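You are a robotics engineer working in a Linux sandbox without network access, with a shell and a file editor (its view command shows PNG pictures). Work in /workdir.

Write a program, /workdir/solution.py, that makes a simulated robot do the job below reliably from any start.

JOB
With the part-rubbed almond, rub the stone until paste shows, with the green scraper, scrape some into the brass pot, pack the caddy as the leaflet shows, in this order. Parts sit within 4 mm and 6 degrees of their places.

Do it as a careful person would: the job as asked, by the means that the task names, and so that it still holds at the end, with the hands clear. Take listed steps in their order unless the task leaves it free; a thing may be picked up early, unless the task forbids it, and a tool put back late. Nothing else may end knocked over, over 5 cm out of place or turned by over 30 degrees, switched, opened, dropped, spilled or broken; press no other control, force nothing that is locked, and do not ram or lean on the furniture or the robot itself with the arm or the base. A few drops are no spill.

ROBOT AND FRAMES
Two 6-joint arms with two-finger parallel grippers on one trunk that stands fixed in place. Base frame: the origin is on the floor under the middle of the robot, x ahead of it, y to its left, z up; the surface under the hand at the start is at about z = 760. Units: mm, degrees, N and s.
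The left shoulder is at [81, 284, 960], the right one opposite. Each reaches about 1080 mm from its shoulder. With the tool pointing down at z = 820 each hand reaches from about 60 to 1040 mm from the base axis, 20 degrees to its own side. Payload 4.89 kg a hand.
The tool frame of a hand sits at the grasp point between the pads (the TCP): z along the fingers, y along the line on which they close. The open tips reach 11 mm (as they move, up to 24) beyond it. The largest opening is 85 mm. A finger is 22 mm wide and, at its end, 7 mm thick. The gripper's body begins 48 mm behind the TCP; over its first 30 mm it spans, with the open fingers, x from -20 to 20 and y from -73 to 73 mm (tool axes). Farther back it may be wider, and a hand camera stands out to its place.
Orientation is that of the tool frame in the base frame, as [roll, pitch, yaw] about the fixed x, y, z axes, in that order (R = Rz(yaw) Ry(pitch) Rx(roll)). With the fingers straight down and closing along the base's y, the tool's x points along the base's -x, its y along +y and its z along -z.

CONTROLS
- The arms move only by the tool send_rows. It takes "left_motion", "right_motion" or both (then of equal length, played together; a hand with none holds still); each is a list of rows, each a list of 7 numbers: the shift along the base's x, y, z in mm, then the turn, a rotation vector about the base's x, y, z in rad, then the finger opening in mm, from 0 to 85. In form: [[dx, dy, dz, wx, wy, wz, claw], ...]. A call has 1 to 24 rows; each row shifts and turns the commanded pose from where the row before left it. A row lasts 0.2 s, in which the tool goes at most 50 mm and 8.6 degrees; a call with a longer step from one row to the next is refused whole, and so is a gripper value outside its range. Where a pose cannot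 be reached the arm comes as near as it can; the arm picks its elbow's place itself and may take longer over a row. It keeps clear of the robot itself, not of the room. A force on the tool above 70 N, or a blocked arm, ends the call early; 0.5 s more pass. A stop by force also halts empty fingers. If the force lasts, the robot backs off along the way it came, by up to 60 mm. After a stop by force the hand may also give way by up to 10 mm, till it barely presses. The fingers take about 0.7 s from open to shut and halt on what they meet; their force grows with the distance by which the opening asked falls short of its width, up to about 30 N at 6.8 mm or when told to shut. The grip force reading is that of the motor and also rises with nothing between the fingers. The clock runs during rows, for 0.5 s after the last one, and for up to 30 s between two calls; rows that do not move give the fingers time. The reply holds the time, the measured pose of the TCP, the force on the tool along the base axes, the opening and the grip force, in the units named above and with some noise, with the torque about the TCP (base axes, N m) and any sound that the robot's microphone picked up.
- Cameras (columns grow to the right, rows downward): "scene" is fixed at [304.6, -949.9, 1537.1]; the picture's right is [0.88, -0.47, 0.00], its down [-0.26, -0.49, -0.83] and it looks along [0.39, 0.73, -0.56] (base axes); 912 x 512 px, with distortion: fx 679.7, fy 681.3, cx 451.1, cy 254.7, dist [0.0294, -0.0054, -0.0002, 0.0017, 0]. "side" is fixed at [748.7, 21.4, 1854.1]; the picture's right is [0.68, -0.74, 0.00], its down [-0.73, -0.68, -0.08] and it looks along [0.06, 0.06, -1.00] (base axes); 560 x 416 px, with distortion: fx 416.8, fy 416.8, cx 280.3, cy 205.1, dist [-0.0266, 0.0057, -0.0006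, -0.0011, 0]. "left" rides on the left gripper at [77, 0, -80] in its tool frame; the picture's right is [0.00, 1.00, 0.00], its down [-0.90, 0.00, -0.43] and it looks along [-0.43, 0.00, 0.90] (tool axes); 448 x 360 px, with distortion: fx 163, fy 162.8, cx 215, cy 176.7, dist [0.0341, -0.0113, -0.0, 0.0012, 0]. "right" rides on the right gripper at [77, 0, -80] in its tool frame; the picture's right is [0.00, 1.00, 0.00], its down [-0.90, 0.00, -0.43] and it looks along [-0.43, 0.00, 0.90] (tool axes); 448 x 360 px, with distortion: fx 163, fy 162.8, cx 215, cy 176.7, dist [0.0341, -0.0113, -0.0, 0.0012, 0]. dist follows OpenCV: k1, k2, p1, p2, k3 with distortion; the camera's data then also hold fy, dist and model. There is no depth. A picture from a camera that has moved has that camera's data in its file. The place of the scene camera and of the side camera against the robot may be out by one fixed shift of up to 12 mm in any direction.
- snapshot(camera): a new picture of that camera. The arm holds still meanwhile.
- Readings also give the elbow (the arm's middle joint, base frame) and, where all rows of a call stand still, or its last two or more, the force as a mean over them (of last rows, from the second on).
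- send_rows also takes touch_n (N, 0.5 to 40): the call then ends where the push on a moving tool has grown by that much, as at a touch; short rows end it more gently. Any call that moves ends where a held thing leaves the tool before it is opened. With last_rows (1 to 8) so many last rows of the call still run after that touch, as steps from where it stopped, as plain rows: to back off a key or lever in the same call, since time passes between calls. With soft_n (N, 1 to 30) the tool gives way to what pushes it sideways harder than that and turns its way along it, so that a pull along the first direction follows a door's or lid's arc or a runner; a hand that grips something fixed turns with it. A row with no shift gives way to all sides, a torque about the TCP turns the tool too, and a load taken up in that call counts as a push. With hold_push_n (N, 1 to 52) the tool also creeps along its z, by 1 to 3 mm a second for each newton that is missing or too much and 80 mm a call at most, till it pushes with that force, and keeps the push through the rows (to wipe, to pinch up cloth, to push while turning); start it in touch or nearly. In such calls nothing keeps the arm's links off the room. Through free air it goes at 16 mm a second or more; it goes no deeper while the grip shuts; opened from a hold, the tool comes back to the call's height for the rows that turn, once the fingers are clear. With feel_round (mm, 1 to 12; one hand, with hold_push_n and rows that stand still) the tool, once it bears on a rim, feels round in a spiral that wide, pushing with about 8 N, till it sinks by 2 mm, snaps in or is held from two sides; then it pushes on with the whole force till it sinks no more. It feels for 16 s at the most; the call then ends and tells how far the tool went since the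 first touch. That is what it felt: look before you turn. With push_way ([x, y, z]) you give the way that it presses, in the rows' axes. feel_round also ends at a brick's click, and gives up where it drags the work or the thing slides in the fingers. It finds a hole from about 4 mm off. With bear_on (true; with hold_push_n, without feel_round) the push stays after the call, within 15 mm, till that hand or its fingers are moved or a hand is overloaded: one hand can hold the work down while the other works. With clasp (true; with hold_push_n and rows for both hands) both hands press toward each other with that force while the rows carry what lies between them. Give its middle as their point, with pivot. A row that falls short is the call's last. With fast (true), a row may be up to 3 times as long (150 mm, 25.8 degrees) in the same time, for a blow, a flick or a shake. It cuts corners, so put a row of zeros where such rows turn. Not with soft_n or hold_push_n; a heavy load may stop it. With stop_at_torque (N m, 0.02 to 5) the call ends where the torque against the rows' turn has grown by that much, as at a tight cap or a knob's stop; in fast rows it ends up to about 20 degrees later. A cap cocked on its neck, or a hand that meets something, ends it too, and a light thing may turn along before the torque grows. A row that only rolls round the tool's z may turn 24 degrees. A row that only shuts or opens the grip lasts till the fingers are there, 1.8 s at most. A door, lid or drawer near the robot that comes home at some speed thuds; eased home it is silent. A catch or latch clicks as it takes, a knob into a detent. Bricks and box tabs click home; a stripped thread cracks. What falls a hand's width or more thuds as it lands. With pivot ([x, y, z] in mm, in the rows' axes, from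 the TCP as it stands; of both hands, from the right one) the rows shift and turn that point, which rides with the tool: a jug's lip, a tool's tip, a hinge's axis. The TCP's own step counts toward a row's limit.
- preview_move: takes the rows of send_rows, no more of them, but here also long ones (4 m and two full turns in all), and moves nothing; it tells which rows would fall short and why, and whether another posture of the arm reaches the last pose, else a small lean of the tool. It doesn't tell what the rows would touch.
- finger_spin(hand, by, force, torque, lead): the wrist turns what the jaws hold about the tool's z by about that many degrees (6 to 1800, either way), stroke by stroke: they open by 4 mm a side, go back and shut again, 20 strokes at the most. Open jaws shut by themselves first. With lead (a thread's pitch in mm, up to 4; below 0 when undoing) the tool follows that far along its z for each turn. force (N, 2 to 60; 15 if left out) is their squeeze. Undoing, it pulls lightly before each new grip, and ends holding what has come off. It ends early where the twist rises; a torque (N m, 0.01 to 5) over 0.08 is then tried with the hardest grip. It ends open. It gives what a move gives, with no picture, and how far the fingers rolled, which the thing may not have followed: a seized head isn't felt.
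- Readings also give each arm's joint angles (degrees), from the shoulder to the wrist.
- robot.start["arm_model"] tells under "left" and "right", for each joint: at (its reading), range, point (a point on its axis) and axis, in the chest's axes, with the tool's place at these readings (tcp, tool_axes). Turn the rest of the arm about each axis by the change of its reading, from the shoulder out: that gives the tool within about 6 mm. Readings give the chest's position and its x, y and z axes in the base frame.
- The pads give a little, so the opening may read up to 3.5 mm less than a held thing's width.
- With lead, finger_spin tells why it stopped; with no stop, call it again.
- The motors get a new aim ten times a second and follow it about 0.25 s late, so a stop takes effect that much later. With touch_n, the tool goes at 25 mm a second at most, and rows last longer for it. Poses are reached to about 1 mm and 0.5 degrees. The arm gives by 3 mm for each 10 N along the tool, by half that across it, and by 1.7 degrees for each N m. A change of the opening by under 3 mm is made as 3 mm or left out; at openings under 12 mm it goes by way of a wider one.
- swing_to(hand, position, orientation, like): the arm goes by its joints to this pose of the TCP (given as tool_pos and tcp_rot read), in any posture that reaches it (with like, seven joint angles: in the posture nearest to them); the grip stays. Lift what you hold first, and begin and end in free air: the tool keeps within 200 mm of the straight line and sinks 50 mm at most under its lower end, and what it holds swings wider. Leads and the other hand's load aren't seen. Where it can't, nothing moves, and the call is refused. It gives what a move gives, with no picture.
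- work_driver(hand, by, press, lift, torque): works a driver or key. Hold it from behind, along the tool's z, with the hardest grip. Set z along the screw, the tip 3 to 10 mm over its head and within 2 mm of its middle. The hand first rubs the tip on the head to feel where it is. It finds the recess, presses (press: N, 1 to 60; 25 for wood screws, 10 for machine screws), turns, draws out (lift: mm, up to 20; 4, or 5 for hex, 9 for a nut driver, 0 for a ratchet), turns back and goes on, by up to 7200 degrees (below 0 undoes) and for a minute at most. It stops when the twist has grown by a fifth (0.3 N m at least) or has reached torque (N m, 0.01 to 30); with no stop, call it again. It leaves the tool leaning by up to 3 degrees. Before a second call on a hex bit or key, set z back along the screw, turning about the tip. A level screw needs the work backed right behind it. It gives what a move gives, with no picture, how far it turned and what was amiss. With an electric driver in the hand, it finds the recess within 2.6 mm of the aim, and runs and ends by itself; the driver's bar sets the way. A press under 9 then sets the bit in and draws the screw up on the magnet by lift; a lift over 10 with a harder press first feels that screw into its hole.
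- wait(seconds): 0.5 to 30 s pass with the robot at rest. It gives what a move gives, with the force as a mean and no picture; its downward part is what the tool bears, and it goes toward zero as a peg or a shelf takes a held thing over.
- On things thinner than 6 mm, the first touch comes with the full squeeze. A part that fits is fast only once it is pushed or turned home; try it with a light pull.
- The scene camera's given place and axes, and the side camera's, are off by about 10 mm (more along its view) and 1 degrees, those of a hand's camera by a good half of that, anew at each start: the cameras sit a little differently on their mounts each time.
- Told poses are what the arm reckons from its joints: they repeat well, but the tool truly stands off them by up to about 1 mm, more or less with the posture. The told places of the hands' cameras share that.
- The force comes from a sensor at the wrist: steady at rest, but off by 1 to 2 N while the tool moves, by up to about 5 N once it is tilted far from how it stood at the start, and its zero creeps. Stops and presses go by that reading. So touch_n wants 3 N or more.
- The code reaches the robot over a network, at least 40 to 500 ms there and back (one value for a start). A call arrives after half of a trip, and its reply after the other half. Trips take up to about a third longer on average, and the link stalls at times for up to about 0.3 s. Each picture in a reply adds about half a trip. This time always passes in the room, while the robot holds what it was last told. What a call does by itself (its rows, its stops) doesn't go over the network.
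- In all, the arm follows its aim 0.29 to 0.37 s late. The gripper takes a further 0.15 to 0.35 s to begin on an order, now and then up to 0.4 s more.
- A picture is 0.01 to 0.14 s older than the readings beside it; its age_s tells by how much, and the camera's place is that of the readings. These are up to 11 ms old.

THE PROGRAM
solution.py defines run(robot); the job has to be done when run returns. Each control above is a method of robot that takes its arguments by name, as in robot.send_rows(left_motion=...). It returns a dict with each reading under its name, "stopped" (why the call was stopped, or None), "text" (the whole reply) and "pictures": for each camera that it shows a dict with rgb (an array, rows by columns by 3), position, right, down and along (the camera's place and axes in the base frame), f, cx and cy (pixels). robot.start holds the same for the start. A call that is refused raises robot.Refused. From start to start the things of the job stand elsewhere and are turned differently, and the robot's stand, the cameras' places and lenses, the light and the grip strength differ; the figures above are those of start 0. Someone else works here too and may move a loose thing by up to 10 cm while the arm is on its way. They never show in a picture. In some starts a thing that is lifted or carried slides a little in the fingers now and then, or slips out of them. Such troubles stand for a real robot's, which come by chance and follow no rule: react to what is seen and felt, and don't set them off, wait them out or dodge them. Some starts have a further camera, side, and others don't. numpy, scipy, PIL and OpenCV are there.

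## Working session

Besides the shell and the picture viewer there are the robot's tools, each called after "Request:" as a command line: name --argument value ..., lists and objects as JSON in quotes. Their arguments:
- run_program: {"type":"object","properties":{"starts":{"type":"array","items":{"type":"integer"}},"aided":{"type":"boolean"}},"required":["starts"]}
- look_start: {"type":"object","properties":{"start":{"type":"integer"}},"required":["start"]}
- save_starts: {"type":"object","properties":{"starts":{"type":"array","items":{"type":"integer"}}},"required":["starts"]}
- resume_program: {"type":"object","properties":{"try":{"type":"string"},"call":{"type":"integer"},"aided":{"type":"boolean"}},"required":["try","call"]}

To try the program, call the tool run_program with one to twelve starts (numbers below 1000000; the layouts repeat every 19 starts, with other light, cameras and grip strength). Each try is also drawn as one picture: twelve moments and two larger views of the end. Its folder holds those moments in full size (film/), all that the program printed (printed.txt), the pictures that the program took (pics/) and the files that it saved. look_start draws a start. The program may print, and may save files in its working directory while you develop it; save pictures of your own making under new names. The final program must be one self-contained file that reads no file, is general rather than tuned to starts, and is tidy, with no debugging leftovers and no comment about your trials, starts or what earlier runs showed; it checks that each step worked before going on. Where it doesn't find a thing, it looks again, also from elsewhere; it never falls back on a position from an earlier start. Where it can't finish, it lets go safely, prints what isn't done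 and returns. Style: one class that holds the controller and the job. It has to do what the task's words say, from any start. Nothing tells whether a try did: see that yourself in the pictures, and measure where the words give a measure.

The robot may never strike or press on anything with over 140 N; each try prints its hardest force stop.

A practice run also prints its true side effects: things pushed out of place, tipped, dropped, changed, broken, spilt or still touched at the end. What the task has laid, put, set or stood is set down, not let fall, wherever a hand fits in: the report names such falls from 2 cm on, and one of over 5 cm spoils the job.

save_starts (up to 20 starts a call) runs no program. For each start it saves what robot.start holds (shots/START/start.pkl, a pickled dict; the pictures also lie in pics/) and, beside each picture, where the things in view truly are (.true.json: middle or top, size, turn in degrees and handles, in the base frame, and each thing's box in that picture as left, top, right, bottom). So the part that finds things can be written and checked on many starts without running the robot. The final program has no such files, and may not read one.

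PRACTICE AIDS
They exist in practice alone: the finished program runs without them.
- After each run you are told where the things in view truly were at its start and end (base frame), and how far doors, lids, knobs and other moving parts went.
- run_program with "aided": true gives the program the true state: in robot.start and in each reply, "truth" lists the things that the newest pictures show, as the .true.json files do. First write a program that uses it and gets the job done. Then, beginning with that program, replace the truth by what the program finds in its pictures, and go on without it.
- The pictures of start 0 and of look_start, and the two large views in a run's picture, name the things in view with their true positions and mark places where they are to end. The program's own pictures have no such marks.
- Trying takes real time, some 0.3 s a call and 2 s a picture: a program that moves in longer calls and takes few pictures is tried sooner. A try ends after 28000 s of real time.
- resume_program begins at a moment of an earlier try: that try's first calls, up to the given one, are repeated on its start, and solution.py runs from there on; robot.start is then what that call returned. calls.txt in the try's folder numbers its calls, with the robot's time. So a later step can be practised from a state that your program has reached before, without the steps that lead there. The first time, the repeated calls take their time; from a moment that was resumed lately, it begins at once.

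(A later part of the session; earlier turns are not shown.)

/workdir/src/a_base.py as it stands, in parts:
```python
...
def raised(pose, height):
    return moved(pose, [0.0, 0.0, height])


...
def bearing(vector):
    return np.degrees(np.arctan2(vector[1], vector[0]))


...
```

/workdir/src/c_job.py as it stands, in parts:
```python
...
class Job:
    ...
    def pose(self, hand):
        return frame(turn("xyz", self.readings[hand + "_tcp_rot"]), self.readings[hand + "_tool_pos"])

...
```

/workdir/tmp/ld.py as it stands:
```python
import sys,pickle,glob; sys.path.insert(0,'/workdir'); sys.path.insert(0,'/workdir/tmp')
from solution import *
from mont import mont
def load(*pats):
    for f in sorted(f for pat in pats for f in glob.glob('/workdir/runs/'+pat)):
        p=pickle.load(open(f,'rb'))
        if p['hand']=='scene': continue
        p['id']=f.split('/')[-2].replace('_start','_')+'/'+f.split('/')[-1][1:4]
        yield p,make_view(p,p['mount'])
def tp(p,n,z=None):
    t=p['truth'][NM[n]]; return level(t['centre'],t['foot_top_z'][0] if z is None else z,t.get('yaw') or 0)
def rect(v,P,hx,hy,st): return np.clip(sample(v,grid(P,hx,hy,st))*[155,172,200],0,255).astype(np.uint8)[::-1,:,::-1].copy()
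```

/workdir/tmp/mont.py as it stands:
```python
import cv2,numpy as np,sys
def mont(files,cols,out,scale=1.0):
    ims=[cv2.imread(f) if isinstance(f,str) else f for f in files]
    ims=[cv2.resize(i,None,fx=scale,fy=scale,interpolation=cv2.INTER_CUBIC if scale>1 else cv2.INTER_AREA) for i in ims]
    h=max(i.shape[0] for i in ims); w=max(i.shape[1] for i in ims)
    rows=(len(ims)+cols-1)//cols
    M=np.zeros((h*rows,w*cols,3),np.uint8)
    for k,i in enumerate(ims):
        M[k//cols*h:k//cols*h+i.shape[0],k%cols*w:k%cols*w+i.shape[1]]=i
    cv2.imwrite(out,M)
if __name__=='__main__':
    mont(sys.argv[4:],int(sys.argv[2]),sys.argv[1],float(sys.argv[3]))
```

Request:
run_program --starts '[0,1,2,5,9,11,14,16]' --aided true

```text
start 0: the program ran to its end; ended at 403 s after 176 calls; force stops 0; side effects: none; picture: runs/042_start0/film.png
truly, at the start (base frame, mm): part-rubbed almond middle [961.0, 70.0, 779.0], turned 171.0 degrees; rubbing stone middle [958.0, 85.0, 769.0], turned -67.0 degrees; green scraper middle [708.0, 241.0, 767.0], turned 0.0 degrees; brass pot middle [893.0, -111.0, 773.0], turned -72.0 degrees; teak caddy middle [707.0, 11.0, 769.0], turned -106.0 degrees; face-pack spatula middle [695.0, -299.0, 764.0], turned 83.0 degrees; sandalwood stick middle [670.0, 304.0, 768.0], turned 15.0 degrees; turmeric root middle [709.0, 370.0, 767.0], turned 26.0 degrees; nutmeg middle [697.0, 415.0, 769.0], turned -7.0 degrees; pot lid middle [798.0, -243.0, 773.0], turned -61.0 degrees; small steel bowl middle [905.0, -219.0, 775.0], turned -87.0 degrees; almond middle [832.0, 394.0, 764.0], turned 33.0 degrees; almond middle [833.0, 247.0, 764.0], turned -47.0 degrees; left table drawer middle [711.0, 343.0, 645.0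], slid to 0.0 (shut 0.0, open 300.0)
truly, at the end (base frame, mm): part-rubbed almond middle [994.0, 80.0, 766.0], turned 138.0 degrees; rubbing stone middle [929.0, 100.0, 769.0], turned -70.0 degrees; green scraper middle [708.0, 241.0, 767.0], turned 0.0 degrees; brass pot middle [893.0, -111.0, 773.0], turned -72.0 degrees; teak caddy middle [707.0, 11.0, 769.0], turned -106.0 degrees; face-pack spatula middle [695.0, -299.0, 764.0], turned 83.0 degrees; sandalwood stick middle [670.0, 304.0, 768.0], turned 15.0 degrees; turmeric root middle [709.0, 370.0, 767.0], turned 26.0 degrees; nutmeg middle [697.0, 415.0, 769.0], turned -7.0 degrees; pot lid middle [798.0, -243.0, 773.0], turned -61.0 degrees
truly, parts that move: left table drawer slides from 0 (shut) to 300 (open) mm: 0 at the start, 0 to 0 on the way, 0 at the end
trouble 136 the almond does not stay between the fingertips
trouble 165 the almond does not lie as it was left
trouble 172 the almond does not show on the stone
trouble 175 the almond does not show on the stone

start 1: the program ran to its end; ended at 209 s after 88 calls; force stops 0; side effects: none; picture: runs/042_start1/film.png
truly, at the start (base frame, mm): part-rubbed almond middle [973.0, 1.0, 779.0], turned 157.0 degrees; rubbing stone middle [974.0, 16.0, 769.0], turned -81.0 degrees; green scraper middle [736.0, 148.0, 767.0], turned -174.0 degrees; brass pot middle [899.0, -197.0, 773.0], turned -91.0 degrees; teak caddy middle [758.0, -52.0, 769.0], turned -90.0 degrees; face-pack spatula middle [769.0, -372.0, 764.0], turned 163.0 degrees; sandalwood stick middle [716.0, 233.0, 768.0], turned -10.0 degrees; turmeric root middle [742.0, 297.0, 767.0], turned 19.0 degrees; nutmeg middle [722.0, 349.0, 769.0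], turned 7.0 degrees; pot lid middle [848.0, -283.0, 773.0], turned -81.0 degrees; almond middle [856.0, 332.0, 764.0], turned 36.0 degrees; almond middle [895.0, 253.0, 768.0], turned 111.0 degrees; almond middle [867.0, 185.0, 764.0], turned -44.0 degrees; almond middle [911.0, 267.0, 768.0], turned 86.0 degrees; wide steel bowl middle [910.0, 251.0, 776.0], turned -84.0 degrees; almond middle [912.0, 237.0, 768.0], turned -64.0 degrees
truly, at the end (base frame, mm): part-rubbed almond middle [957.0, -5.0, 779.0], turned 165.0 degrees; rubbing stone middle [952.0, 26.0, 769.0], turned -78.0 degrees; green scraper middle [736.0, 148.0, 767.0], turned -174.0 degrees; brass pot middle [899.0, -197.0, 773.0], turned -91.0 degrees; teak caddy middle [758.0, -52.0, 769.0], turned -90.0 degrees; face-pack spatula middle [769.0, -372.0, 764.0], turned 163.0 degrees; sandalwood stick middle [716.0, 233.0, 768.0], turned -10.0 degrees; turmeric root middle [742.0, 297.0, 767.0], turned 19.0 degrees; nutmeg middle [722.0, 349.0, 769.0], turned 7.0 degrees; pot lid middle [848.0, -283.0, 773.0], turned -81.0 degrees
trouble 74 the almond does not lie as it was left
trouble 81 the almond lies out of reach
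trouble 84 the almond lies out of reach
trouble 87 the almond lies out of reach

start 2: the program ran to its end; ended at 607 s after 261 calls; force stops 0; side effects: none; picture: runs/042_start2/film.png
truly, at the start (base frame, mm): part-rubbed almond middle [874.0, -19.0, 779.0], turned -175.0 degrees; rubbing stone middle [868.0, -6.0, 769.0], turned -53.0 degrees; green scraper middle [632.0, 135.0, 767.0], turned -14.0 degrees; brass pot middle [783.0, -191.0, 773.0], turned -80.0 degrees; teak caddy middle [608.0, -102.0, 769.0], turned 71.0 degrees; face-pack spatula middle [721.0, -397.0, 764.0], turned -4.0 degrees; sandalwood stick middle [646.0, 201.0, 768.0], turned 11.0 degrees; turmeric root middle [590.0, 239.0, 767.0], turned 23.0 degrees; nutmeg middle [620.0, 295.0, 769.0], turned -27.0 degrees; pot lid middle [687.0, -313.0, 773.0], turned -86.0 degrees; almond middle [732.0, 291.0, 764.0], turned 37.0 degrees; almond middle [771.0, 212.0, 768.0], turned 112.0 degrees; wide steel bowl middle [787.0, 210.0, 776.0], turned -83.0 degrees; almond middle [788.0, 226.0, 768.0], turned 87.0 degrees; almond middle [744.0, 143.0, 764.0], turned -43.0 degrees; almond middle [789.0, 196.0, 768.0], turned -63.0 degrees
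truly, at the end (base frame, mm): part-rubbed almond middle [840.0, -30.0, 779.0], turned -175.0 degrees; rubbing stone middle [835.0, 3.0, 769.0], turned -57.0 degrees; green scraper middle [581.0, -175.0, 777.0], turned 72.0 degrees; brass pot middle [631.0, 5.0, 783.0], turned -81.0 degrees; teak caddy middle [608.0, -102.0, 769.0], turned 71.0 degrees; face-pack spatula middle [544.0, -159.0, 774.0], turned 71.0 degrees; sandalwood stick middle [611.0, -204.0, 778.0], turned 71.0 degrees; turmeric root middle [644.0, -108.0, 777.0], turned 71.0 degrees; nutmeg middle [593.0, -54.0, 779.0], turned 57.0 degrees; pot lid middle [630.0, 6.0, 803.0], turned -83.0 degrees; hand mirror middle [744.0, 532.0, 766.0], turned -75.0 degrees
Done.

start 5: the program ran to its end; ended at 306 s after 126 calls; force stops 0; side effects: none; picture: runs/042_start5/film.png
truly, at the start (base frame, mm): part-rubbed almond middle [900.0, -176.0, 779.0], turned 122.0 degrees; rubbing stone middle [908.0, -164.0, 769.0], turned -116.0 degrees; green scraper middle [720.0, 11.0, 767.0], turned 1.0 degrees; brass pot middle [804.0, -363.0, 773.0], turned -68.0 degrees; teak caddy middle [628.0, -182.0, 769.0], turned 105.0 degrees; face-pack spatula middle [598.0, -519.0, 764.0], turned 154.0 degrees; sandalwood stick middle [699.0, 73.0, 768.0], turned -21.0 degrees; turmeric root middle [741.0, 133.0, 767.0], turned 7.0 degrees; nutmeg middle [696.0, 188.0, 769.0], turned -30.0 degrees; pot lid middle [688.0, -416.0, 773.0], turned -111.0 degrees; small steel bowl middle [817.0, -458.0, 775.0], turned -96.0 degrees; right table drawer middle [644.0, -501.0, 645.0], slid to 0.0 (shut 0.0, open 300.0); teaspoon middle [814.0, -588.0, 767.0], turned -10.0 degrees; almond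 middle [813.0, 14.0, 764.0], turned -56.0 degrees; almond middle [834.0, 160.0, 764.0], turned 24.0 degrees; almond middle [855.0, 75.0, 768.0], turned 99.0 degrees
truly, at the end (base frame, mm): part-rubbed almond middle [886.0, -199.0, 779.0], turned 125.0 degrees; rubbing stone middle [909.0, -169.0, 769.0], turned -119.0 degrees; green scraper middle [725.0, 11.0, 767.0], turned 1.0 degrees; brass pot middle [807.0, -363.0, 773.0], turned -68.0 degrees; teak caddy middle [628.0, -182.0, 769.0], turned 105.0 degrees; face-pack spatula middle [598.0, -519.0, 764.0], turned 154.0 degrees; sandalwood stick middle [699.0, 73.0, 768.0], turned -21.0 degrees; turmeric root middle [741.0, 133.0, 767.0], turned 7.0 degrees; nutmeg middle [696.0, 188.0, 769.0], turned -30.0 degrees; pot lid middle [688.0, -416.0, 773.0], turned -111.0 degrees; right table drawer middle [644.0, -501.0, 645.0], slid to 0.0 (shut 0.0, open 300.0); teaspoon middle [814.0, -588.0, 767.0], turned -10.0 degrees; small steel bowl middle [817.0, -458.0, 775.0], turned -96.0 degrees; lid middle [850.0, -677.0, 800.0], turned -96.0 degrees; little glass jar middle [850.0, -677.0, 781.0], turned -96.0 degrees
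truly, parts that move: right table drawer slides from 0 (shut) to 300 (open) mm: 0 at the start, 0 to 0 on the way, 0 at the end

start 9: the program ran to its end; ended at 215 s after 94 calls; force stops 0; side effects: none; picture: runs/042_start9/film.png
truly, at the start (base frame, mm): part-rubbed almond middle [919.0, -46.0, 779.0], turned 133.0 degrees; rubbing stone middle [925.0, -33.0, 769.0], turned -105.0 degrees; green scraper middle [709.0, 105.0, 767.0], turned 167.0 degrees; brass pot middle [870.0, -246.0, 773.0], turned -111.0 degrees; teak caddy middle [686.0, -113.0, 769.0], turned -89.0 degrees; face-pack spatula middle [744.0, -419.0, 764.0], turned -29.0 degrees; sandalwood stick middle [700.0, 181.0, 768.0], turned 14.0 degrees; turmeric root middle [737.0, 249.0, 767.0], turned -12.0 degrees; nutmeg middle [734.0, 316.0, 769.0], turned -8.0 degrees; pot lid middle [731.0, -322.0, 773.0], turned -83.0 degrees; almond middle [833.0, 280.0, 764.0], turned 31.0 degrees; almond middle [864.0, 197.0, 768.0], turned 106.0 degrees; almond middle [830.0, 132.0, 764.0], turned -49.0 degrees; wide steel bowl middle [879.0, 194.0, 776.0], turned -89.0 degrees; almond middle [882.0, 210.0, 768.0], turned 81.0 degrees; almond middle [880.0, 180.0, 768.0], turned -69.0 degrees
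truly, at the end (base frame, mm): part-rubbed almond middle [904.0, -84.0, 766.0], turned 165.0 degrees; rubbing stone middle [893.0, -33.0, 769.0], turned -104.0 degrees; green scraper middle [709.0, 105.0, 767.0], turned 167.0 degrees; brass pot middle [870.0, -246.0, 773.0], turned -111.0 degrees; teak caddy middle [686.0, -113.0, 769.0], turned -89.0 degrees; face-pack spatula middle [744.0, -419.0, 764.0], turned -29.0 degrees; sandalwood stick middle [700.0, 181.0, 768.0], turned 14.0 degrees; turmeric root middle [737.0, 249.0, 767.0], turned -12.0 degrees; nutmeg middle [734.0, 316.0, 769.0], turned -8.0 degrees; pot lid middle [731.0, -322.0, 773.0], turned -83.0 degrees
truly, parts that move: right table drawer slides from 0 (shut) to 300 (open) mm: 0 at the start, 0 to 0 on the way, 0 at the end
trouble 54 the almond does not lie as it was left
trouble 83 the almond does not lie as it was left
trouble 90 the almond does not show on the stone
trouble 93 the almond does not show on the stone

start 11: the program ran to its end; ended at 373 s after 147 calls; force stops 0; side effects: none; picture: runs/042_start11/film.png
truly, at the start (base frame, mm): part-rubbed almond middle [850.0, 43.0, 779.0], turned -173.0 degrees; rubbing stone middle [843.0, 56.0, 769.0], turned -51.0 degrees; green scraper middle [520.0, 149.0, 767.0], turned -153.0 degrees; brass pot middle [737.0, -158.0, 773.0], turned -104.0 degrees; teak caddy middle [603.0, -62.0, 769.0], turned -88.0 degrees; face-pack spatula middle [651.0, -345.0, 764.0], turned 8.0 degrees; sandalwood stick middle [560.0, 254.0, 768.0], turned -163.0 degrees; turmeric root middle [599.0, 316.0, 767.0], turned -17.0 degrees; nutmeg middle [592.0, 366.0, 769.0], turned -10.0 degrees; pot lid middle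 [688.0, -268.0, 773.0], turned -71.0 degrees; almond middle [701.0, 203.0, 764.0], turned -43.0 degrees; almond middle [689.0, 350.0, 764.0], turned 37.0 degrees; almond middle [728.0, 271.0, 768.0], turned 112.0 degrees; wide steel bowl middle [744.0, 270.0, 776.0], turned -83.0 degrees; almond middle [746.0, 256.0, 768.0], turned -63.0 degrees; almond middle [745.0, 286.0, 768.0], turned 87.0 degrees
truly, at the end (base frame, mm): part-rubbed almond middle [854.0, 22.0, 779.0], turned -171.0 degrees; rubbing stone middle [844.0, 56.0, 769.0], turned -51.0 degrees; green scraper middle [519.0, 149.0, 767.0], turned -153.0 degrees; brass pot middle [749.0, -158.0, 773.0], turned -104.0 degrees; teak caddy middle [603.0, -62.0, 769.0], turned -88.0 degrees; face-pack spatula middle [651.0, -345.0, 764.0], turned 8.0 degrees; sandalwood stick middle [560.0, 254.0, 768.0], turned -163.0 degrees; turmeric root middle [599.0, 316.0, 767.0], turned -17.0 degrees; nutmeg middle [592.0, 366.0, 769.0], turned -10.0 degrees; pot lid middle [688.0, -268.0, 773.0], turned -71.0 degrees; hand mirror middle [701.0, 592.0, 766.0], turned -75.0 degrees; almond middle [689.0, 350.0, 764.0], turned 37.0 degrees

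start 14: the program ran to its end; ended at 385 s after 156 calls; force stops 0; side effects: none; picture: runs/042_start14/film.png
truly, at the start (base frame, mm): part-rubbed almond middle [924.0, -33.0, 779.0], turned 116.0 degrees; rubbing stone middle [934.0, -22.0, 769.0], turned -122.0 degrees; green scraper middle [645.0, 119.0, 767.0], turned 168.0 degrees; brass pot middle [808.0, -229.0, 773.0], turned -96.0 degrees; teak caddy middle [675.0, -73.0, 769.0], turned -89.0 degrees; face-pack spatula middle [703.0, -404.0, 764.0], turned 4.0 degrees; sandalwood stick middle [652.0, 184.0, 768.0], turned 178.0 degrees; turmeric root middle [688.0, 270.0, 767.0], turned 11.0 degrees; nutmeg middle [720.0, 310.0, 769.0], turned 12.0 degrees; pot lid middle [703.0, -315.0, 773.0], turned -95.0 degrees; almond middle [811.0, 292.0, 764.0], turned 32.0 degrees; almond middle [843.0, 210.0, 768.0], turned 107.0 degrees; almond middle [810.0, 145.0, 764.0], turned -48.0 degrees; wide steel bowl middle [858.0, 207.0, 776.0], turned -88.0 degrees; almond middle [861.0, 223.0, 768.0], turned 82.0 degrees; almond middle [859.0, 193.0, 768.0], turned -68.0 degrees
truly, at the end (base frame, mm): part-rubbed almond middle [936.0, -2.0, 779.0], turned 116.0 degrees; rubbing stone middle [901.0, -4.0, 769.0], turned -124.0 degrees; green scraper middle [644.0, 119.0, 767.0], turned 168.0 degrees; brass pot middle [809.0, -229.0, 773.0], turned -96.0 degrees; teak caddy middle [675.0, -73.0, 769.0], turned -89.0 degrees; face-pack spatula middle [703.0, -404.0, 764.0], turned 4.0 degrees; sandalwood stick middle [652.0, 184.0, 768.0], turned 178.0 degrees; turmeric root middle [688.0, 270.0, 767.0], turned 11.0 degrees; nutmeg middle [720.0, 310.0, 769.0], turned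 12.0 degrees; pot lid middle [703.0, -315.0, 773.0], turned -95.0 degrees
trouble 64 the fingertips stand on top of the almond

start 16: the program ran to its end; ended at 313 s after 133 calls; force stops 0; side effects: none; picture: runs/042_start16/film.png
truly, at the start (base frame, mm): part-rubbed almond middle [932.0, -37.0, 779.0], turned 136.0 degrees; rubbing stone middle [937.0, -23.0, 769.0], turned -102.0 degrees; green scraper middle [684.0, 168.0, 767.0], turned 6.0 degrees; brass pot middle [832.0, -174.0, 773.0], turned -98.0 degrees; teak caddy middle [709.0, -25.0, 769.0], turned -87.0 degrees; face-pack spatula middle [728.0, -348.0, 764.0], turned 178.0 degrees; sandalwood stick middle [717.0, 234.0, 768.0], turned 22.0 degrees; turmeric root middle [744.0, 306.0, 767.0], turned 9.0 degrees; nutmeg middle [682.0, 335.0, 769.0], turned 18.0 degrees; pot lid middle [733.0, -227.0, 773.0], turned -93.0 degrees; almond middle [822.0, 331.0, 764.0], turned 30.0 degrees; almond middle [852.0, 248.0, 768.0], turned 105.0 degrees; wide steel bowl middle [867.0, 245.0, 776.0], turned -90.0 degrees; almond middle [870.0, 261.0, 768.0], turned 80.0 degrees; almond middle [818.0, 183.0, 764.0], turned -50.0 degrees; almond middle [868.0, 231.0, 768.0], turned -70.0 degrees
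truly, at the end (base frame, mm): part-rubbed almond middle [929.0, -72.0, 766.0], turned -169.0 degrees; rubbing stone middle [902.0, -24.0, 769.0], turned -102.0 degrees; green scraper middle [684.0, 168.0, 767.0], turned 6.0 degrees; brass pot middle [832.0, -174.0, 773.0], turned -98.0 degrees; teak caddy middle [709.0, -25.0, 769.0], turned -87.0 degrees; face-pack spatula middle [728.0, -348.0, 764.0], turned 178.0 degrees; sandalwood stick middle [717.0, 234.0, 768.0], turned 22.0 degrees; turmeric root middle [744.0, 306.0, 767.0], turned 9.0 degrees; nutmeg middle [682.0, 335.0, 769.0], turned 18.0 degrees; pot lid middle [733.0, -227.0, 773.0], turned -93.0 degrees
truly, parts that move: right table drawer slides from 0 (shut) to 300 (open) mm: 0 at the start, 0 to 0 on the way, 0 at the end
trouble 51 the almond does not lie as it was left
trouble 97 the almond does not lie as it was left
trouble 125 the almond does not lie as it was left
trouble 132 the almond does not show on the stone
```

```bash
cd /workdir && for s in 9 0; do sed -n '5,75p' runs/042_start$s/log.txt | cut -c1-110 | sed 's/stopped in row \([0-9]*\) (.*/left \1/'; done
```

```text
[21 t43] rub []
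  found 24 stone off [ 2.3 -1.8] yaw -105.0 foot -12.2 tilt 0 almond off [0.2 0.2] yaw -3.8 foot -0.2 tilt 0
[24 t51] pull_stone []
     25 [877.6, -29.5, 856.6] [-1.7, 0.3, -0.3] 13.2 0.1 
     26 [878.1, -30.0, 813.1] [-1.5, 0.1, 0.3] 13.2 0.0 
     27 [878.5, -30.1, 802.1] [-0.9, 0.0, 0.3] 13.2 0.1 touch
     28 [838.4, -30.5, 802.1] [3.7, 0.2, 8.7] 13.2 0.2 
  found 31 stone off [ 3.2 -2.7] yaw -103.0 foot -12.2 tilt 0 almond off [-0.1  0. ] yaw -0.9 foot -0.2 tilt 0
  plan right 12 316 2 [887.8 -29.3]
  plan right 12 316 2 [887.8 -29.3]
[31 t72] steady ['right']
   almond off [0.8 0.6] yaw -0.8 foot -0.2 tilt 0 [886.  -45.2] left 8
     42 [890.2, -49.0, 816.0] [-0.3, 0.6, -0.3] 16.8 0.1 
     43 [890.2, -49.5, 806.9] [-0.6, 0.2, -0.2] 16.8 0.0 
     44 [890.0, -49.1, 807.4] [-0.9, 0.1, 0.0] 7.6 0.2 
     45 [889.4, -49.1, 805.4] [-0.8, 0.4, 0.2] 7.9 0.1 touch
     46 [893.8, -44.9, 805.2] [-1.3, -1.2, 1.6] 8.4 1.4 
     47 [893.0, -44.3, 803.8] [-0.5, -0.4, 1.3] 7.9 0.8 
     48 [893.7, -44.7, 803.9] [-1.1, -0.8, 1.2] 7.9 0.7 
     49 [893.0, -43.7, 802.3] [-0.5, -0.3, -0.5] 7.6 0.0 
     50 [893.9, -44.4, 802.9] [-0.7, -0.4, -0.5] 7.6 0.1 
     51 [893.7, -44.4, 803.1] [-0.4, -0.1, -0.6] 16.8 0.0 
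     52 [894.0, -44.9, 814.6] [-0.6, 0.1, -0.3] 16.8 0.1 
  FAIL 54 the almond does not lie as it was left
[59 t138] rub []
  found 61 stone off [ 3.6 -3.6] yaw -103.0 foot -12.2 tilt 0 almond off [-0.6 -0.3] yaw -0.2 foot -0.2 tilt 0
  plan right -21 128 -7 [888.4 -28.4]
[61 t143] steady ['right']
   almond off [-0.1  0.2] yaw -1.7 foot -0.2 tilt 0 [915.1 -58.8] left 8
     71 [916.7, -60.1, 816.2] [-0.5, -0.1, -0.5] 16.1 0.1 
     72 [915.5, -59.7, 817.0] [-0.4, -0.3, -0.3] 16.1 0.1 
     73 [916.3, -60.1, 816.3] [-0.5, 0.1, -0.3] 16.1 0.1 
     74 [916.4, -60.3, 807.2] [0.0, -0.5, 0.2] 16.1 0.1 
     75 [916.1, -60.3, 807.6] [-0.4, -0.3, 0.2] 8.4 0.0 
     76 [916.3, -60.3, 805.7] [-0.7, -0.2, 0.0] 8.4 0.4 touch
     77 [908.5, -64.9, 805.2] [0.7, 0.5, 1.2] 8.8 0.9 
     78 [908.8, -65.6, 804.1] [-0.6, 0.3, -0.1] 8.4 0.2 
     79 [908.2, -65.5, 803.7] [-0.2, -0.4, 0.0] 8.4 0.1 
     80 [908.1, -65.5, 804.2] [0.2, -0.1, 0.2] 16.3 0.0 
     81 [907.5, -65.6, 815.4] [-0.3, 0.0, -0.9] 16.3 0.1 
  FAIL 83 the almond does not lie as it was left
[88 t195] fill_pot []
[88 t195] rub []
  found 90 stone off [ 2.5 -2.2] yaw -104.0 foot -12.2 tilt 0 n/a
  FAIL 90 the almond does not show on the stone
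  FAIL 90 the almond does not show on the stone
[91 t206] fill_pot []
[91 t206] rub []
  found 93 stone off [ 2.7 -2.7] yaw -104.0 foot -12.2 tilt 0 n/a
  FAIL 93 the almond does not show on the stone
  FAIL 93 the almond does not show on the stone
[20 t40] rub []
  found 23 stone off [3.4 1.1] yaw -67.0 foot -12.2 tilt 0 almond off [ 1.3 -0.1] yaw -3.2 foot -0.2 tilt 0
[23 t49] pull_stone []
     24 [914.3, 99.6, 858.1] [0.7, 0.1, -0.6] 13.3 0.0 
     25 [914.0, 99.7, 815.7] [1.2, -0.3, -0.3] 13.3 0.1 
     26 [913.3, 99.3, 801.1] [0.9, -0.6, 0.3] 13.3 0.0 touch
     27 [876.3, 113.5, 801.0] [4.8, -2.6, 6.8] 13.3 0.1 
  found 30 stone off [2.7 0.7] yaw -67.0 foot -12.2 tilt 0 almond off [ 1.5 -0. ] yaw -2.2 foot -0.2 tilt 0
  plan left 9 353 4 [920.3  97.3]
  plan left 9 353 4 [920.3  97.3]
[30 t69] steady ['left']
   almond off [ 1.6 -0.9] yaw -4.2 foot -0.2 tilt 0 [927.5  83. ] left 8
     40 [934.7, 82.2, 815.5] [0.9, -0.2, 0.3] 16.3 0.1 
     41 [934.8, 82.6, 804.8] [0.5, -0.6, 0.2] 16.3 0.0 
     42 [934.3, 82.5, 805.1] [0.5, -0.1, 0.2] 9.1 0.0 
     43 [934.5, 82.4, 803.8] [0.0, 0.0, 2.7] 8.4 1.5 touch
     44 [935.2, 87.8, 803.4] [0.1, -2.3, 2.5] 8.7 2.5 
     45 [935.3, 88.2, 803.3] [0.1, -2.6, 3.4] 8.7 2.6 
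     46 [935.3, 88.0, 803.0] [-0.6, -3.1, 3.6] 8.7 2.3 
     47 [935.0, 87.6, 802.7] [0.2, -3.2, 4.5] 8.7 1.9 
     48 [935.6, 88.8, 802.6] [0.1, -3.2, 3.0] 8.7 2.7 
     49 [935.1, 88.9, 802.4] [-0.2, -2.7, 3.6] 8.7 2.7 
     50 [935.1, 89.1, 802.4] [-0.9, -1.7, 3.8] 8.7 2.3 
     51 [934.6, 88.9, 802.1] [0.3, -0.9, -0.3] 16.7 0.1 
     52 [935.6, 89.7, 812.4] [-0.1, 0.1, -1.1] 16.7 0.0 
   almond off [ 0.8 -1.3] yaw -2.0 foot -0.2 tilt 0 [935.7  88.6] left 8
     55 [942.7, 88.0, 815.4] [0.2, -0.4, -0.2] 16.7 0.1 
     56 [942.5, 87.6, 805.4] [0.1, -0.4, -0.3] 16.7 0.1 
     57 [942.3, 87.6, 805.7] [0.0, -0.6, -0.3] 8.0 0.1 
     58 [942.7, 87.7, 804.2] [-0.4, -0.1, 0.6] 8.0 0.1 touch
     59 [940.7, 87.8, 803.4] [-1.0, 0.0, 2.6] 8.4 1.1 
     60 [940.0, 87.8, 803.0] [-0.7, -1.7, 1.9] 8.4 1.2 
     61 [940.4, 86.3, 802.5] [-0.4, -2.4, 3.3] 8.7 1.5 
     62 [940.5, 89.0, 802.4] [-0.4, -1.5, 1.4] 8.7 1.4 
     63 [940.2, 87.6, 801.9] [-0.1, -2.6, 3.4] 9.1 2.6 
     64 [939.8, 87.8, 801.7] [-0.5, -1.3, 1.8] 9.1 2.2 
     65 [940.7, 88.7, 801.9] [-1.2, 0.3, 2.9] 9.1 2.7 
     66 [940.4, 88.7, 800.2] [-0.5, -0.8, 1.2] 16.7 0.0 
     67 [941.2, 88.6, 812.8] [0.1, -0.3, 0.1] 16.7 0.1 
   almond off [ 1.6 -0.4] yaw -4.8 foot -0.2 tilt 0 [941.6  88.5] left 8
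     70 [948.6, 86.8, 815.3] [-0.3, -0.6, 0.0] 16.7 0.1 
     71 [949.0, 87.9, 815.4] [-0.3, 0.0, 0.1] 16.7 0.1 
     72 [948.6, 88.1, 804.9] [-0.1, -0.2, 0.1] 16.7 0.1 
     73 [948.4, 88.1, 805.2] [0.5, -0.6, -0.1] 8.0 0.0 
     74 [948.2, 88.0, 804.0] [-0.3, -0.4, 0.6] 8.4 0.0 touch
     75 [946.5, 87.6, 803.6] [0.0, -0.5, 1.6] 8.7 1.2 
     76 [946.1, 86.3, 803.0] [-0.2, -2.1, 1.8] 8.4 1.2 
     77 [945.9, 86.4, 802.4] [-0.4, -2.5, 3.8] 8.7 2.2 
     78 [946.4, 87.5, 802.4] [-0.9, -1.7, 2.3] 8.7 1.5 
     79 [945.5, 85.9, 801.8] [-0.2, -2.8, 3.2] 8.7 2.0 
     80 [946.4, 87.7, 801.6] [-0.7, -2.6, 3.3] 8.7 1.9 
     81 [946.4, 88.1, 801.6] [-0.3, -1.5, 2.5] 8.7 1.7 
     82 [946.0, 88.7, 800.4] [0.1, 0.0, -0.3] 16.3 0.1 
     83 [945.8, 88.6, 812.5] [0.0, -0.3, -0.8] 16.3 0.0 
   almond off [ 1.9 -0.8] yaw -2.1 foot -0.2 tilt 0 [952.9  87.1] left 8
     86 [958.9, 86.6, 816.7] [0.0, -0.1, -0.2] 16.3 0.1 
     87 [959.5, 87.0, 814.8] [0.3, 0.3, -0.4] 16.3 0.0 
     88 [959.5, 87.1, 814.8] [0.2, -0.2, -0.4] 16.3 0.1 
     89 [959.2, 86.7, 805.2] [0.0, 0.0, 0.2] 16.3 0.0 
     90 [959.0, 86.7, 805.5] [-0.1, -0.2, -0.1] 9.1 0.0 
     91 [958.8, 86.9, 804.1] [-0.9, -0.6, 2.3] 8.0 0.8 touch
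     92 [958.0, 86.7, 803.6] [0.9, 0.4, 4.0] 8.4 2.2 
     93 [956.7, 83.8, 803.0] [-1.1, -3.0, 4.1] 8.7 2.9 
     94 [957.5, 86.2, 802.9] [-0.4, -1.4, 2.7] 8.4 2.0 
     95 [957.8, 86.5, 802.6] [-0.5, -2.3, 1.7] 8.4 2.4 
     96 [957.2, 85.5, 802.5] [-0.3, -3.6, 5.0] 8.7 1.9 
     97 [957.6, 85.5, 802.5] [-1.2, -1.7, 1.6] 8.4 1.7 
     98 [957.7, 86.0, 802.5] [-1.3, -2.3, 3.6] 8.4 1.4 
     99 [957.3, 86.0, 801.9] [0.4, -0.2, 0.0] 16.0 0.0 
     100 [956.9, 86.1, 813.3] [0.2, -0.1, -1.0] 16.0 0.0 
   almond off [ 0.7 -0.4] yaw -6.0 foot -0.2 tilt 0 [960.7  85.7] left 8
```

```bash
cd /workdir && grep -A42 "pack \['nutmeg" runs/042_start2/log.txt | cut -c1-110; grep -E "^\[|paste|PACKED|check" runs/042_start2/log.txt | cut -c1-80 | tr '\n' ';'
```

```text
[169 t429] pack ['nutmeg']
[169 t429] pick ['nutmeg']
  found 172 nutmeg off [0.8 0.1] yaw -1.2 foot 0.0 tilt 0 
     176 [619.9, 295.5, 788.3] [-0.5, -0.3, 0.5] 33.1 0.1 
     177 [619.9, 295.5, 788.5] [-0.4, -0.2, 0.7] 19.5 5.9 
   take True
   180 caddy off [-0.1 -1.3] yaw -0.2 foot 0.0 tilt 0
  in hand nutmeg off [ 0.5 -0.3] yaw -11.1 foot 0.3 tilt 1
     182 [594.1, -53.8, 814.3] [-0.4, -0.7, 0.0] 19.1 4.6 
     183 [594.0, -53.9, 814.4] [-0.4, -0.7, 0.0] 19.1 5.1 
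     184 [593.1, -54.0, 798.8] [-0.3, -0.2, 0.8] 19.1 5.5 touch
  high 0.3
   sits True
   check True
  PACKED nutmeg off [0.5 1.8] yaw -14.0 foot 0.0 tilt 0
[189 t470] pack ['turmeric']
[189 t470] pick ['turmeric']
  found 191 turmeric off [ 0.3 -0.4] yaw 0.2 foot 0.0 tilt 0 
     194 [589.8, 239.5, 786.3] [-0.2, -0.6, -0.1] 28.5 0.1 
     195 [589.8, 239.5, 786.2] [0.0, 0.1, 0.0] 14.0 7.4 
   take True
   198 caddy off [-1.3 -1.6] yaw -0.1 foot 0.0 tilt 0
  in hand turmeric off [-0.  -0.4] yaw -0.1 foot 0.4 tilt 0
     200 [642.6, -108.4, 814.0] [-0.1, -0.2, -0.2] 14.0 6.7 
     201 [643.5, -107.5, 814.0] [-0.6, -0.7, 0.0] 14.0 7.2 
     202 [643.9, -107.5, 796.0] [-0.3, -0.3, 1.0] 14.0 7.2 touch
  high -0.2
   sits True
   check True
  PACKED turmeric off [2. 1.] yaw 0.0 foot 0.0 tilt 0
[207 t501] pack ['sandalwood']
[207 t501] pick ['sandalwood']
  found 209 sandalwood off [ 0.7 -0. ] yaw 0.1 foot 0.0 tilt 0 
     212 [645.2, 200.5, 786.1] [-0.6, -0.4, 0.4] 32.4 0.1 
     213 [645.2, 200.5, 786.2] [-0.1, -0.1, 0.2] 18.3 17.1 
   take True
   216 caddy off [-0.2 -1.1] yaw -0.2 foot 0.0 tilt 0
  in hand sandalwood off [0.3 0.1] yaw -0.1 foot -0.0 tilt 3
     218 [611.1, -204.6, 795.2] [-0.2, -0.2, 0.2] 18.3 17.0 touch
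  high -1.0
   sits True
   check True
  PACKED sandalwood off [0.5 1. ] yaw 0.0 foot 0.0 tilt 0
[21 t47] rub [];[24 t55] pull_stone [];[32 t83] steady ['right'];[74 t196] fill_pot [];[83 t217] pick ['scraper'];[90 t233] scrape ['right'];[93 t240] steady ['right'];   paste_on_blade True;[112 t291] wipe_into_pot ['right'];   paste_on_blade True;[120 t320] wipe_into_pot ['right'];   paste_on_blade False;   paste_in_pot 13.207339536360731;[128 t349] set_down ['right'];[134 t365] pack ['pot'];[134 t365] pick ['pot'];   check True;  PACKED pot off [0.7 1.1] yaw -152.0 foot 0.0 tilt 0;[153 t400] pack ['lid'];[153 t400] pick ['lid'];   paste_in_pot 4.1841419359420025;   check True;  PACKED lid off [1.3 2.4] yaw -154.0 foot 0.0 tilt 0;[169 t429] pack ['nutmeg'];[169 t429] pick ['nutmeg'];   check True;  PACKED nutmeg off [0.5 1.8] yaw -14.0 foot 0.0 tilt 0;[189 t470] pack ['turmeric'];[189 t470] pick ['turmeric'];   check True;  PACKED turmeric off [2. 1.] yaw 0.0 foot 0.0 tilt 0;[207 t501] pack ['sandalwood'];[207 t501] pick ['sandalwood'];   check True;  PACKED sandalwood off [0.5 1. ] yaw 0.0 foot 0.0 tilt 0;[223 t532] pack ['scraper'];[223 t532] pick ['scraper'];   check True;  PACKED scraper off [ 0.2 -0.2] yaw 1.0 foot 0.0 tilt 0;[242 t571] pack ['spatula'];[242 t571] pick ['spatula'];   check True;  PACKED spatula off [0.3 1. ] yaw 0.0 foot 0.0 tilt 0;
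```

```bash
cd /workdir/tmp && cat > t21.py <<'E'
from ld import *
ims=[]
for p,v in load('042_start2/v1[78]*.pkl','041_start9/v0[67]*.pkl','041_start13/v0[67]*.pkl'):
    P=tp(p,'nutmeg')
    if np.linalg.norm(P[:2,3]-v.pose[:2,3])>100: continue
    im=rect(v,raised(P,9),25,25,0.2); cv2.putText(im,p['id']+' %d'%bearing(P[:,0]),(3,14),0,.5,(0,255,255)); ims.append(np.uint8(255*(im/255)**.7))
mont(ims,6,'o.png',1)
E
python3 t21.py; cd ..; for r in runs/041*; do echo -n "$r "; grep -A12 "pack \['nutmeg" $r/log.txt | grep -E "touch|FAIL" | head -1; done; for s in 1 16 14 5 11; do grep -E "plan|almond off|FAIL|paste" runs/042_start$s/log.txt | uniq | cut -c1-100 | sed 's/foot.*tilt 0//'; done
```

```text
runs/041_start0      76 [723.0, -36.3, 798.5] [0.2, -0.1, 0.9] 16.0 29.6 touch
runs/041_start1 runs/041_start12   FAIL 70 the fingers did not close on the nutmeg
runs/041_start13      78 [653.8, -216.0, 799.9] [-0.1, 0.3, -0.2] 16.8 28.9 touch
runs/041_start14 runs/041_start17   FAIL 73 the fingers did not close on the nutmeg
runs/041_start18      80 [750.3, -164.5, 800.7] [0.2, -0.4, 1.6] 18.9 20.7 touch
runs/041_start2   FAIL 71 the fingers did not close on the nutmeg
runs/041_start3 runs/041_start5   FAIL 85 the fingers did not close on the nutmeg
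runs/041_start7 runs/041_start9      75 [716.8, -151.9, 800.1] [-0.4, 0.2, 0.4] 16.3 25.5 touch
  found 28 stone off [ 3.6 -0.3] yaw -81.0  almond off [2.2 0.8] yaw -4.6 foot -0.2
  found 34 stone off [ 1.9 -0.7] yaw -78.0  almond off [1.5 1.3] yaw -2.7 foot -0.2
  plan left 18 343 -11 [949.1  27.7]
   almond off [ 0.5 -0. ] yaw -2.5  [952.4  11.8] left 8
   almond off [-0.  -0.6] yaw -1.6  [959.7  24.5] left 8
  FAIL 74 the almond does not lie as it was left
  found 81 stone off [ 4.  -0.2] yaw -78.0  almond off [ 1.4 -0.6] yaw 0.2 foot -0.
  FAIL 81 the almond lies out of reach
  found 84 stone off [ 4.7 -1.2] yaw -78.0  almond off [0.3 0.6] yaw 0.5 foot -0.2 
  FAIL 84 the almond lies out of reach
  found 87 stone off [ 4.5 -1.6] yaw -78.0  almond off [0.6 0.4] yaw -6.8 foot -0.2
  FAIL 87 the almond lies out of reach
  found 24 stone off [ 3.5 -0.3] yaw -102.0  almond off [ 1.6 -0.3] yaw -5.3 foot -
  found 31 stone off [ 3.3 -2.9] yaw -102.0  almond off [0.6 0.4] yaw -2.2 foot -0.
  plan right -18 138 -4 [897.7 -21.1]
   almond off [ 1.2 -0.1] yaw -2.0  [895.8 -37.9] left 8
  FAIL 51 the almond does not lie as it was left
  found 58 stone off [ 2.7 -2.3] yaw -102.0  almond off [0.3 0.3] yaw -1.5 foot -0.
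  plan left 21 312 -8 [898.3 -21.7]
   almond off [1.3 0.2] yaw -0.7  [923.  -43.8] left 8
   almond off [1.1 0.1] yaw -3.8  [916.8 -52.8] left 8
  FAIL 97 the almond does not lie as it was left
  found 104 stone off [ 2.9 -1.8] yaw -102.0  almond off [0.3 1.1] yaw 1.8 foot -0.
  plan left -24 136 -13 [899.1 -22.2]
   almond off [1.4 0.5] yaw 5.6  [928.4 -69.7] left 3
  FAIL 125 the almond does not lie as it was left
  FAIL 132 the almond does not show on the stone
  found 24 stone off [ 2.7 -2.7] yaw -122.0  almond off [0.1 0.9] yaw -3.5 foot -0.
  found 32 stone off [ 1.9 -2.7] yaw -123.0  almond off [0.8 1.2] yaw -4.1 foot -0.
  plan left 15 299 -20 [897.1  -7.3]
   almond off [ 0.9 -0.5] yaw -2.2  [888.9 -22. ] left 8
   almond off [ 0.6 -1.8] yaw -0.4  [904.7 -19.4] left 8
  FAIL 64 the fingertips stand on top of the almond
  found 71 stone off [ 1.8 -3.4] yaw -123.0  almond off [0.7 0.7] yaw -2.0 foot -0.
  plan left 18 301 -11 [899.2  -0.6]
   almond off [-0.1 -0.7] yaw -1.2  [905.4 -17.2] left 3
   almond off [ 0.8 -0.9] yaw -1.0  [935.5  -2.1] left 3
  found 101 stone off [ 2.6 -2.4] yaw -123.0  almond off [0.2 0.3] yaw -3.4 foot -0
  found 114 stone off [ 3.3 -0.9] yaw -123.0  almond off [-0.3 -1.7] yaw -3.2 foot 
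   paste_on_blade True
   paste_on_blade False
   paste_in_pot 10.954580187815921
  found 23 stone off [ 2.8 -3.3] yaw -116.0  almond off [-0.5  0.2] yaw -3.4 foot -
  plan right 0 125 14 [ 905.2 -160.7]
   almond off [0.2 0.7] yaw -2.4  [ 900.7 -175.8] left 8
   almond off [-0.1 -0.4] yaw -4.5  [ 907.6 -178.1] left 8
   almond off [-0.5  0.8] yaw -0.2  [ 886.3 -197.2] left 3
  found 68 stone off [ 2.2 -2.4] yaw -118.0  almond off [0.1 0.7] yaw -0.4 foot -0.
  found 82 stone off [ 2.9 -1.7] yaw -118.0  almond off [-0.7  0.1] yaw -0.7 foot -
   paste_on_blade True
   paste_on_blade False
   paste_in_pot 13.63425735166143
  found 28 stone off [2.5 1.7] yaw -51.0  almond off [-0.9  0.5] yaw 176.8 foot -0.
  plan left 0 190 14 [840.5  54.3]
   almond off [-1.3 -0. ] yaw 177.8  [851.2  43.2] left 8
   almond off [-0.3 -0.1] yaw -179.7  [850.3  49.1] left 8
   almond off [-1.2  0. ] yaw -179.7  [855.2  22.1] left 3
  found 77 stone off [3.5 1.2] yaw -51.0  almond off [-1.   0.2] yaw 179.1 foot -0.
  found 97 stone off [2.6 2. ] yaw -51.0  almond off [-1.3 -0. ] yaw 179.5 foot -0.
   paste_on_blade True
   paste_in_pot 13.434347973244154
```

View /workdir/tmp/o.png

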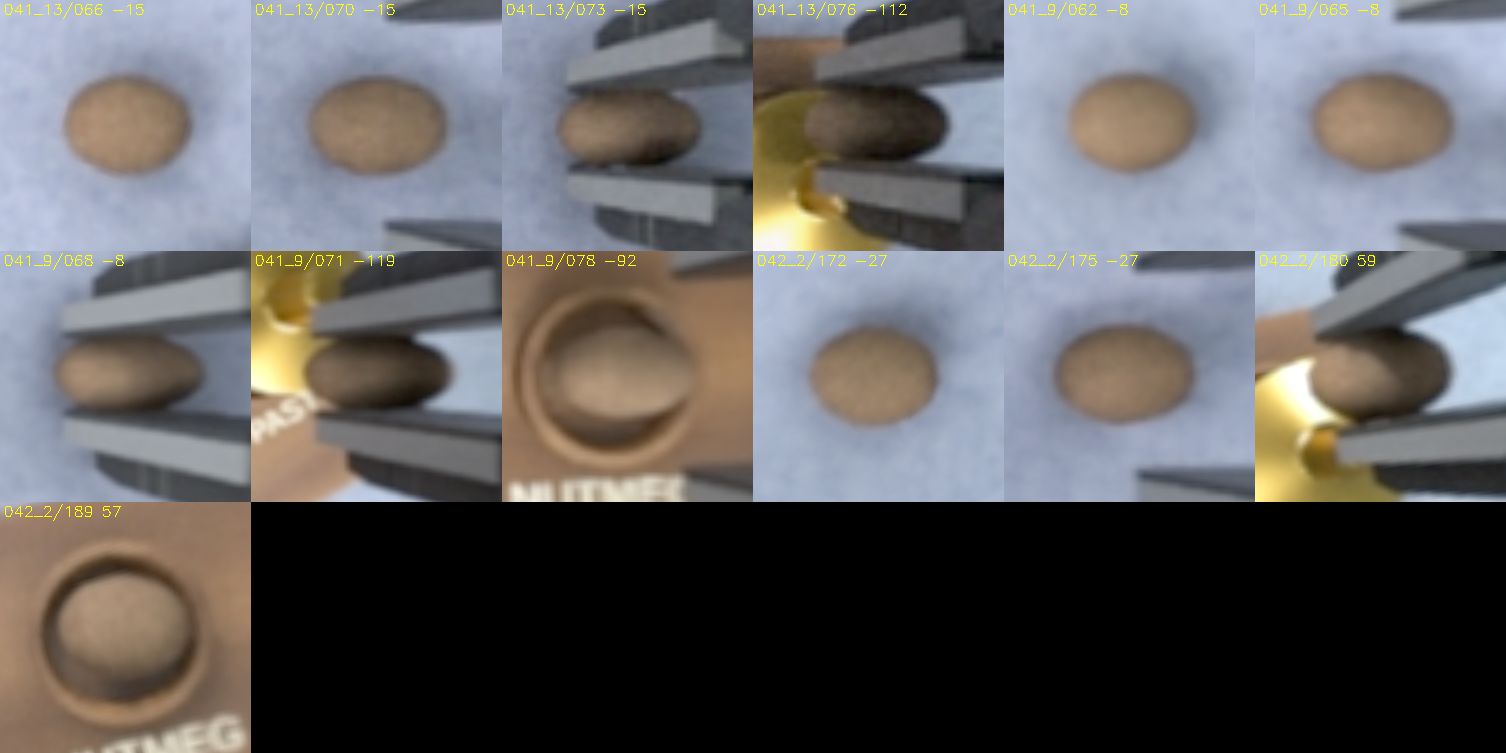

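```bash
cd /workdir && for s in 1 14 16 2; do grep -A5 pull_stone runs/042_start$s/log.txt | cut -c1-100; done; cd tmp; cat t10.py; python3 t10.py stone 042_start1 042_start14 042_start2 042_start5| cut -c1-1500
```

```text
[28 t57] pull_stone []
     29 [928.0, 31.4, 813.9] [0.3, 0.0, 2.5] 13.3 0.0 
     30 [927.7, 31.6, 801.6] [0.3, -0.5, 2.6] 13.3 0.0 touch
     31 [889.3, 45.3, 800.6] [3.5, -1.0, 6.6] 13.3 0.0 
  found 34 stone off [ 1.9 -0.7] yaw -78.0 foot -12.2 tilt 0 almond off [1.5 1.3] yaw -2.7 foot -0.2
  plan left 18 343 -11 [949.1  27.7]
[24 t51] pull_stone []
     25 [887.2, -7.3, 859.2] [-0.4, 0.3, 0.5] 13.7 0.1 
     26 [889.8, -2.7, 814.5] [-0.1, 0.4, 0.5] 13.7 0.0 
     27 [889.3, -3.9, 801.5] [0.5, 0.7, 2.0] 13.7 0.2 touch
     28 [852.8, 9.6, 801.2] [4.4, -0.7, 8.0] 13.7 0.1 
  found 32 stone off [ 1.9 -2.7] yaw -123.0 foot -12.2 tilt 0 almond off [0.8 1.2] yaw -4.1 foot -0.
[24 t53] pull_stone []
     25 [469.7, 588.9, 1001.1] [-0.1, -0.6, 0.0] 85.2 0.2 
     26 [890.1, -22.3, 813.2] [-1.3, 0.4, -0.5] 13.7 0.0 
     27 [890.0, -22.5, 801.2] [-1.2, 0.2, 0.3] 13.7 0.0 touch
     28 [850.1, -22.8, 800.9] [3.4, 0.5, 8.3] 13.7 0.0 
  found 31 stone off [ 3.3 -2.9] yaw -102.0 foot -12.2 tilt 0 almond off [0.6 0.4] yaw -2.2 foot -0.
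[24 t55] pull_stone []
     25 [469.8, 591.0, 1000.4] [0.2, -0.3, -0.8] 85.0 0.0 
     26 [823.3, 8.6, 813.9] [-1.3, 0.1, 0.5] 12.9 0.1 
     27 [823.7, 8.2, 801.8] [-1.7, -0.1, 0.8] 12.9 0.0 touch
     28 [786.5, 21.5, 801.6] [3.5, -1.4, 7.4] 12.9 0.0 
  found 32 stone off [2.5 0.1] yaw -57.0 foot -12.2 tilt 0 almond off [-0.6 -1.1] yaw 177.0 foot -0.
import sys,pickle,glob; sys.path.insert(0,'.')
from solution import *
for r in sys.argv[2:]:
    last=None
    for f in sorted(glob.glob(f'runs/{r}/v*.pkl')):
        p=pickle.load(open(f,'rb')); s=[(p['truth'][NM[n]]['centre'],p['truth'][NM[n]]['yaw']) for n in sys.argv[1].split(',') if NM[n] in p['truth']]
        if s!=last: print(r,f.split('/')[-1][:16],s)
        last=s
```

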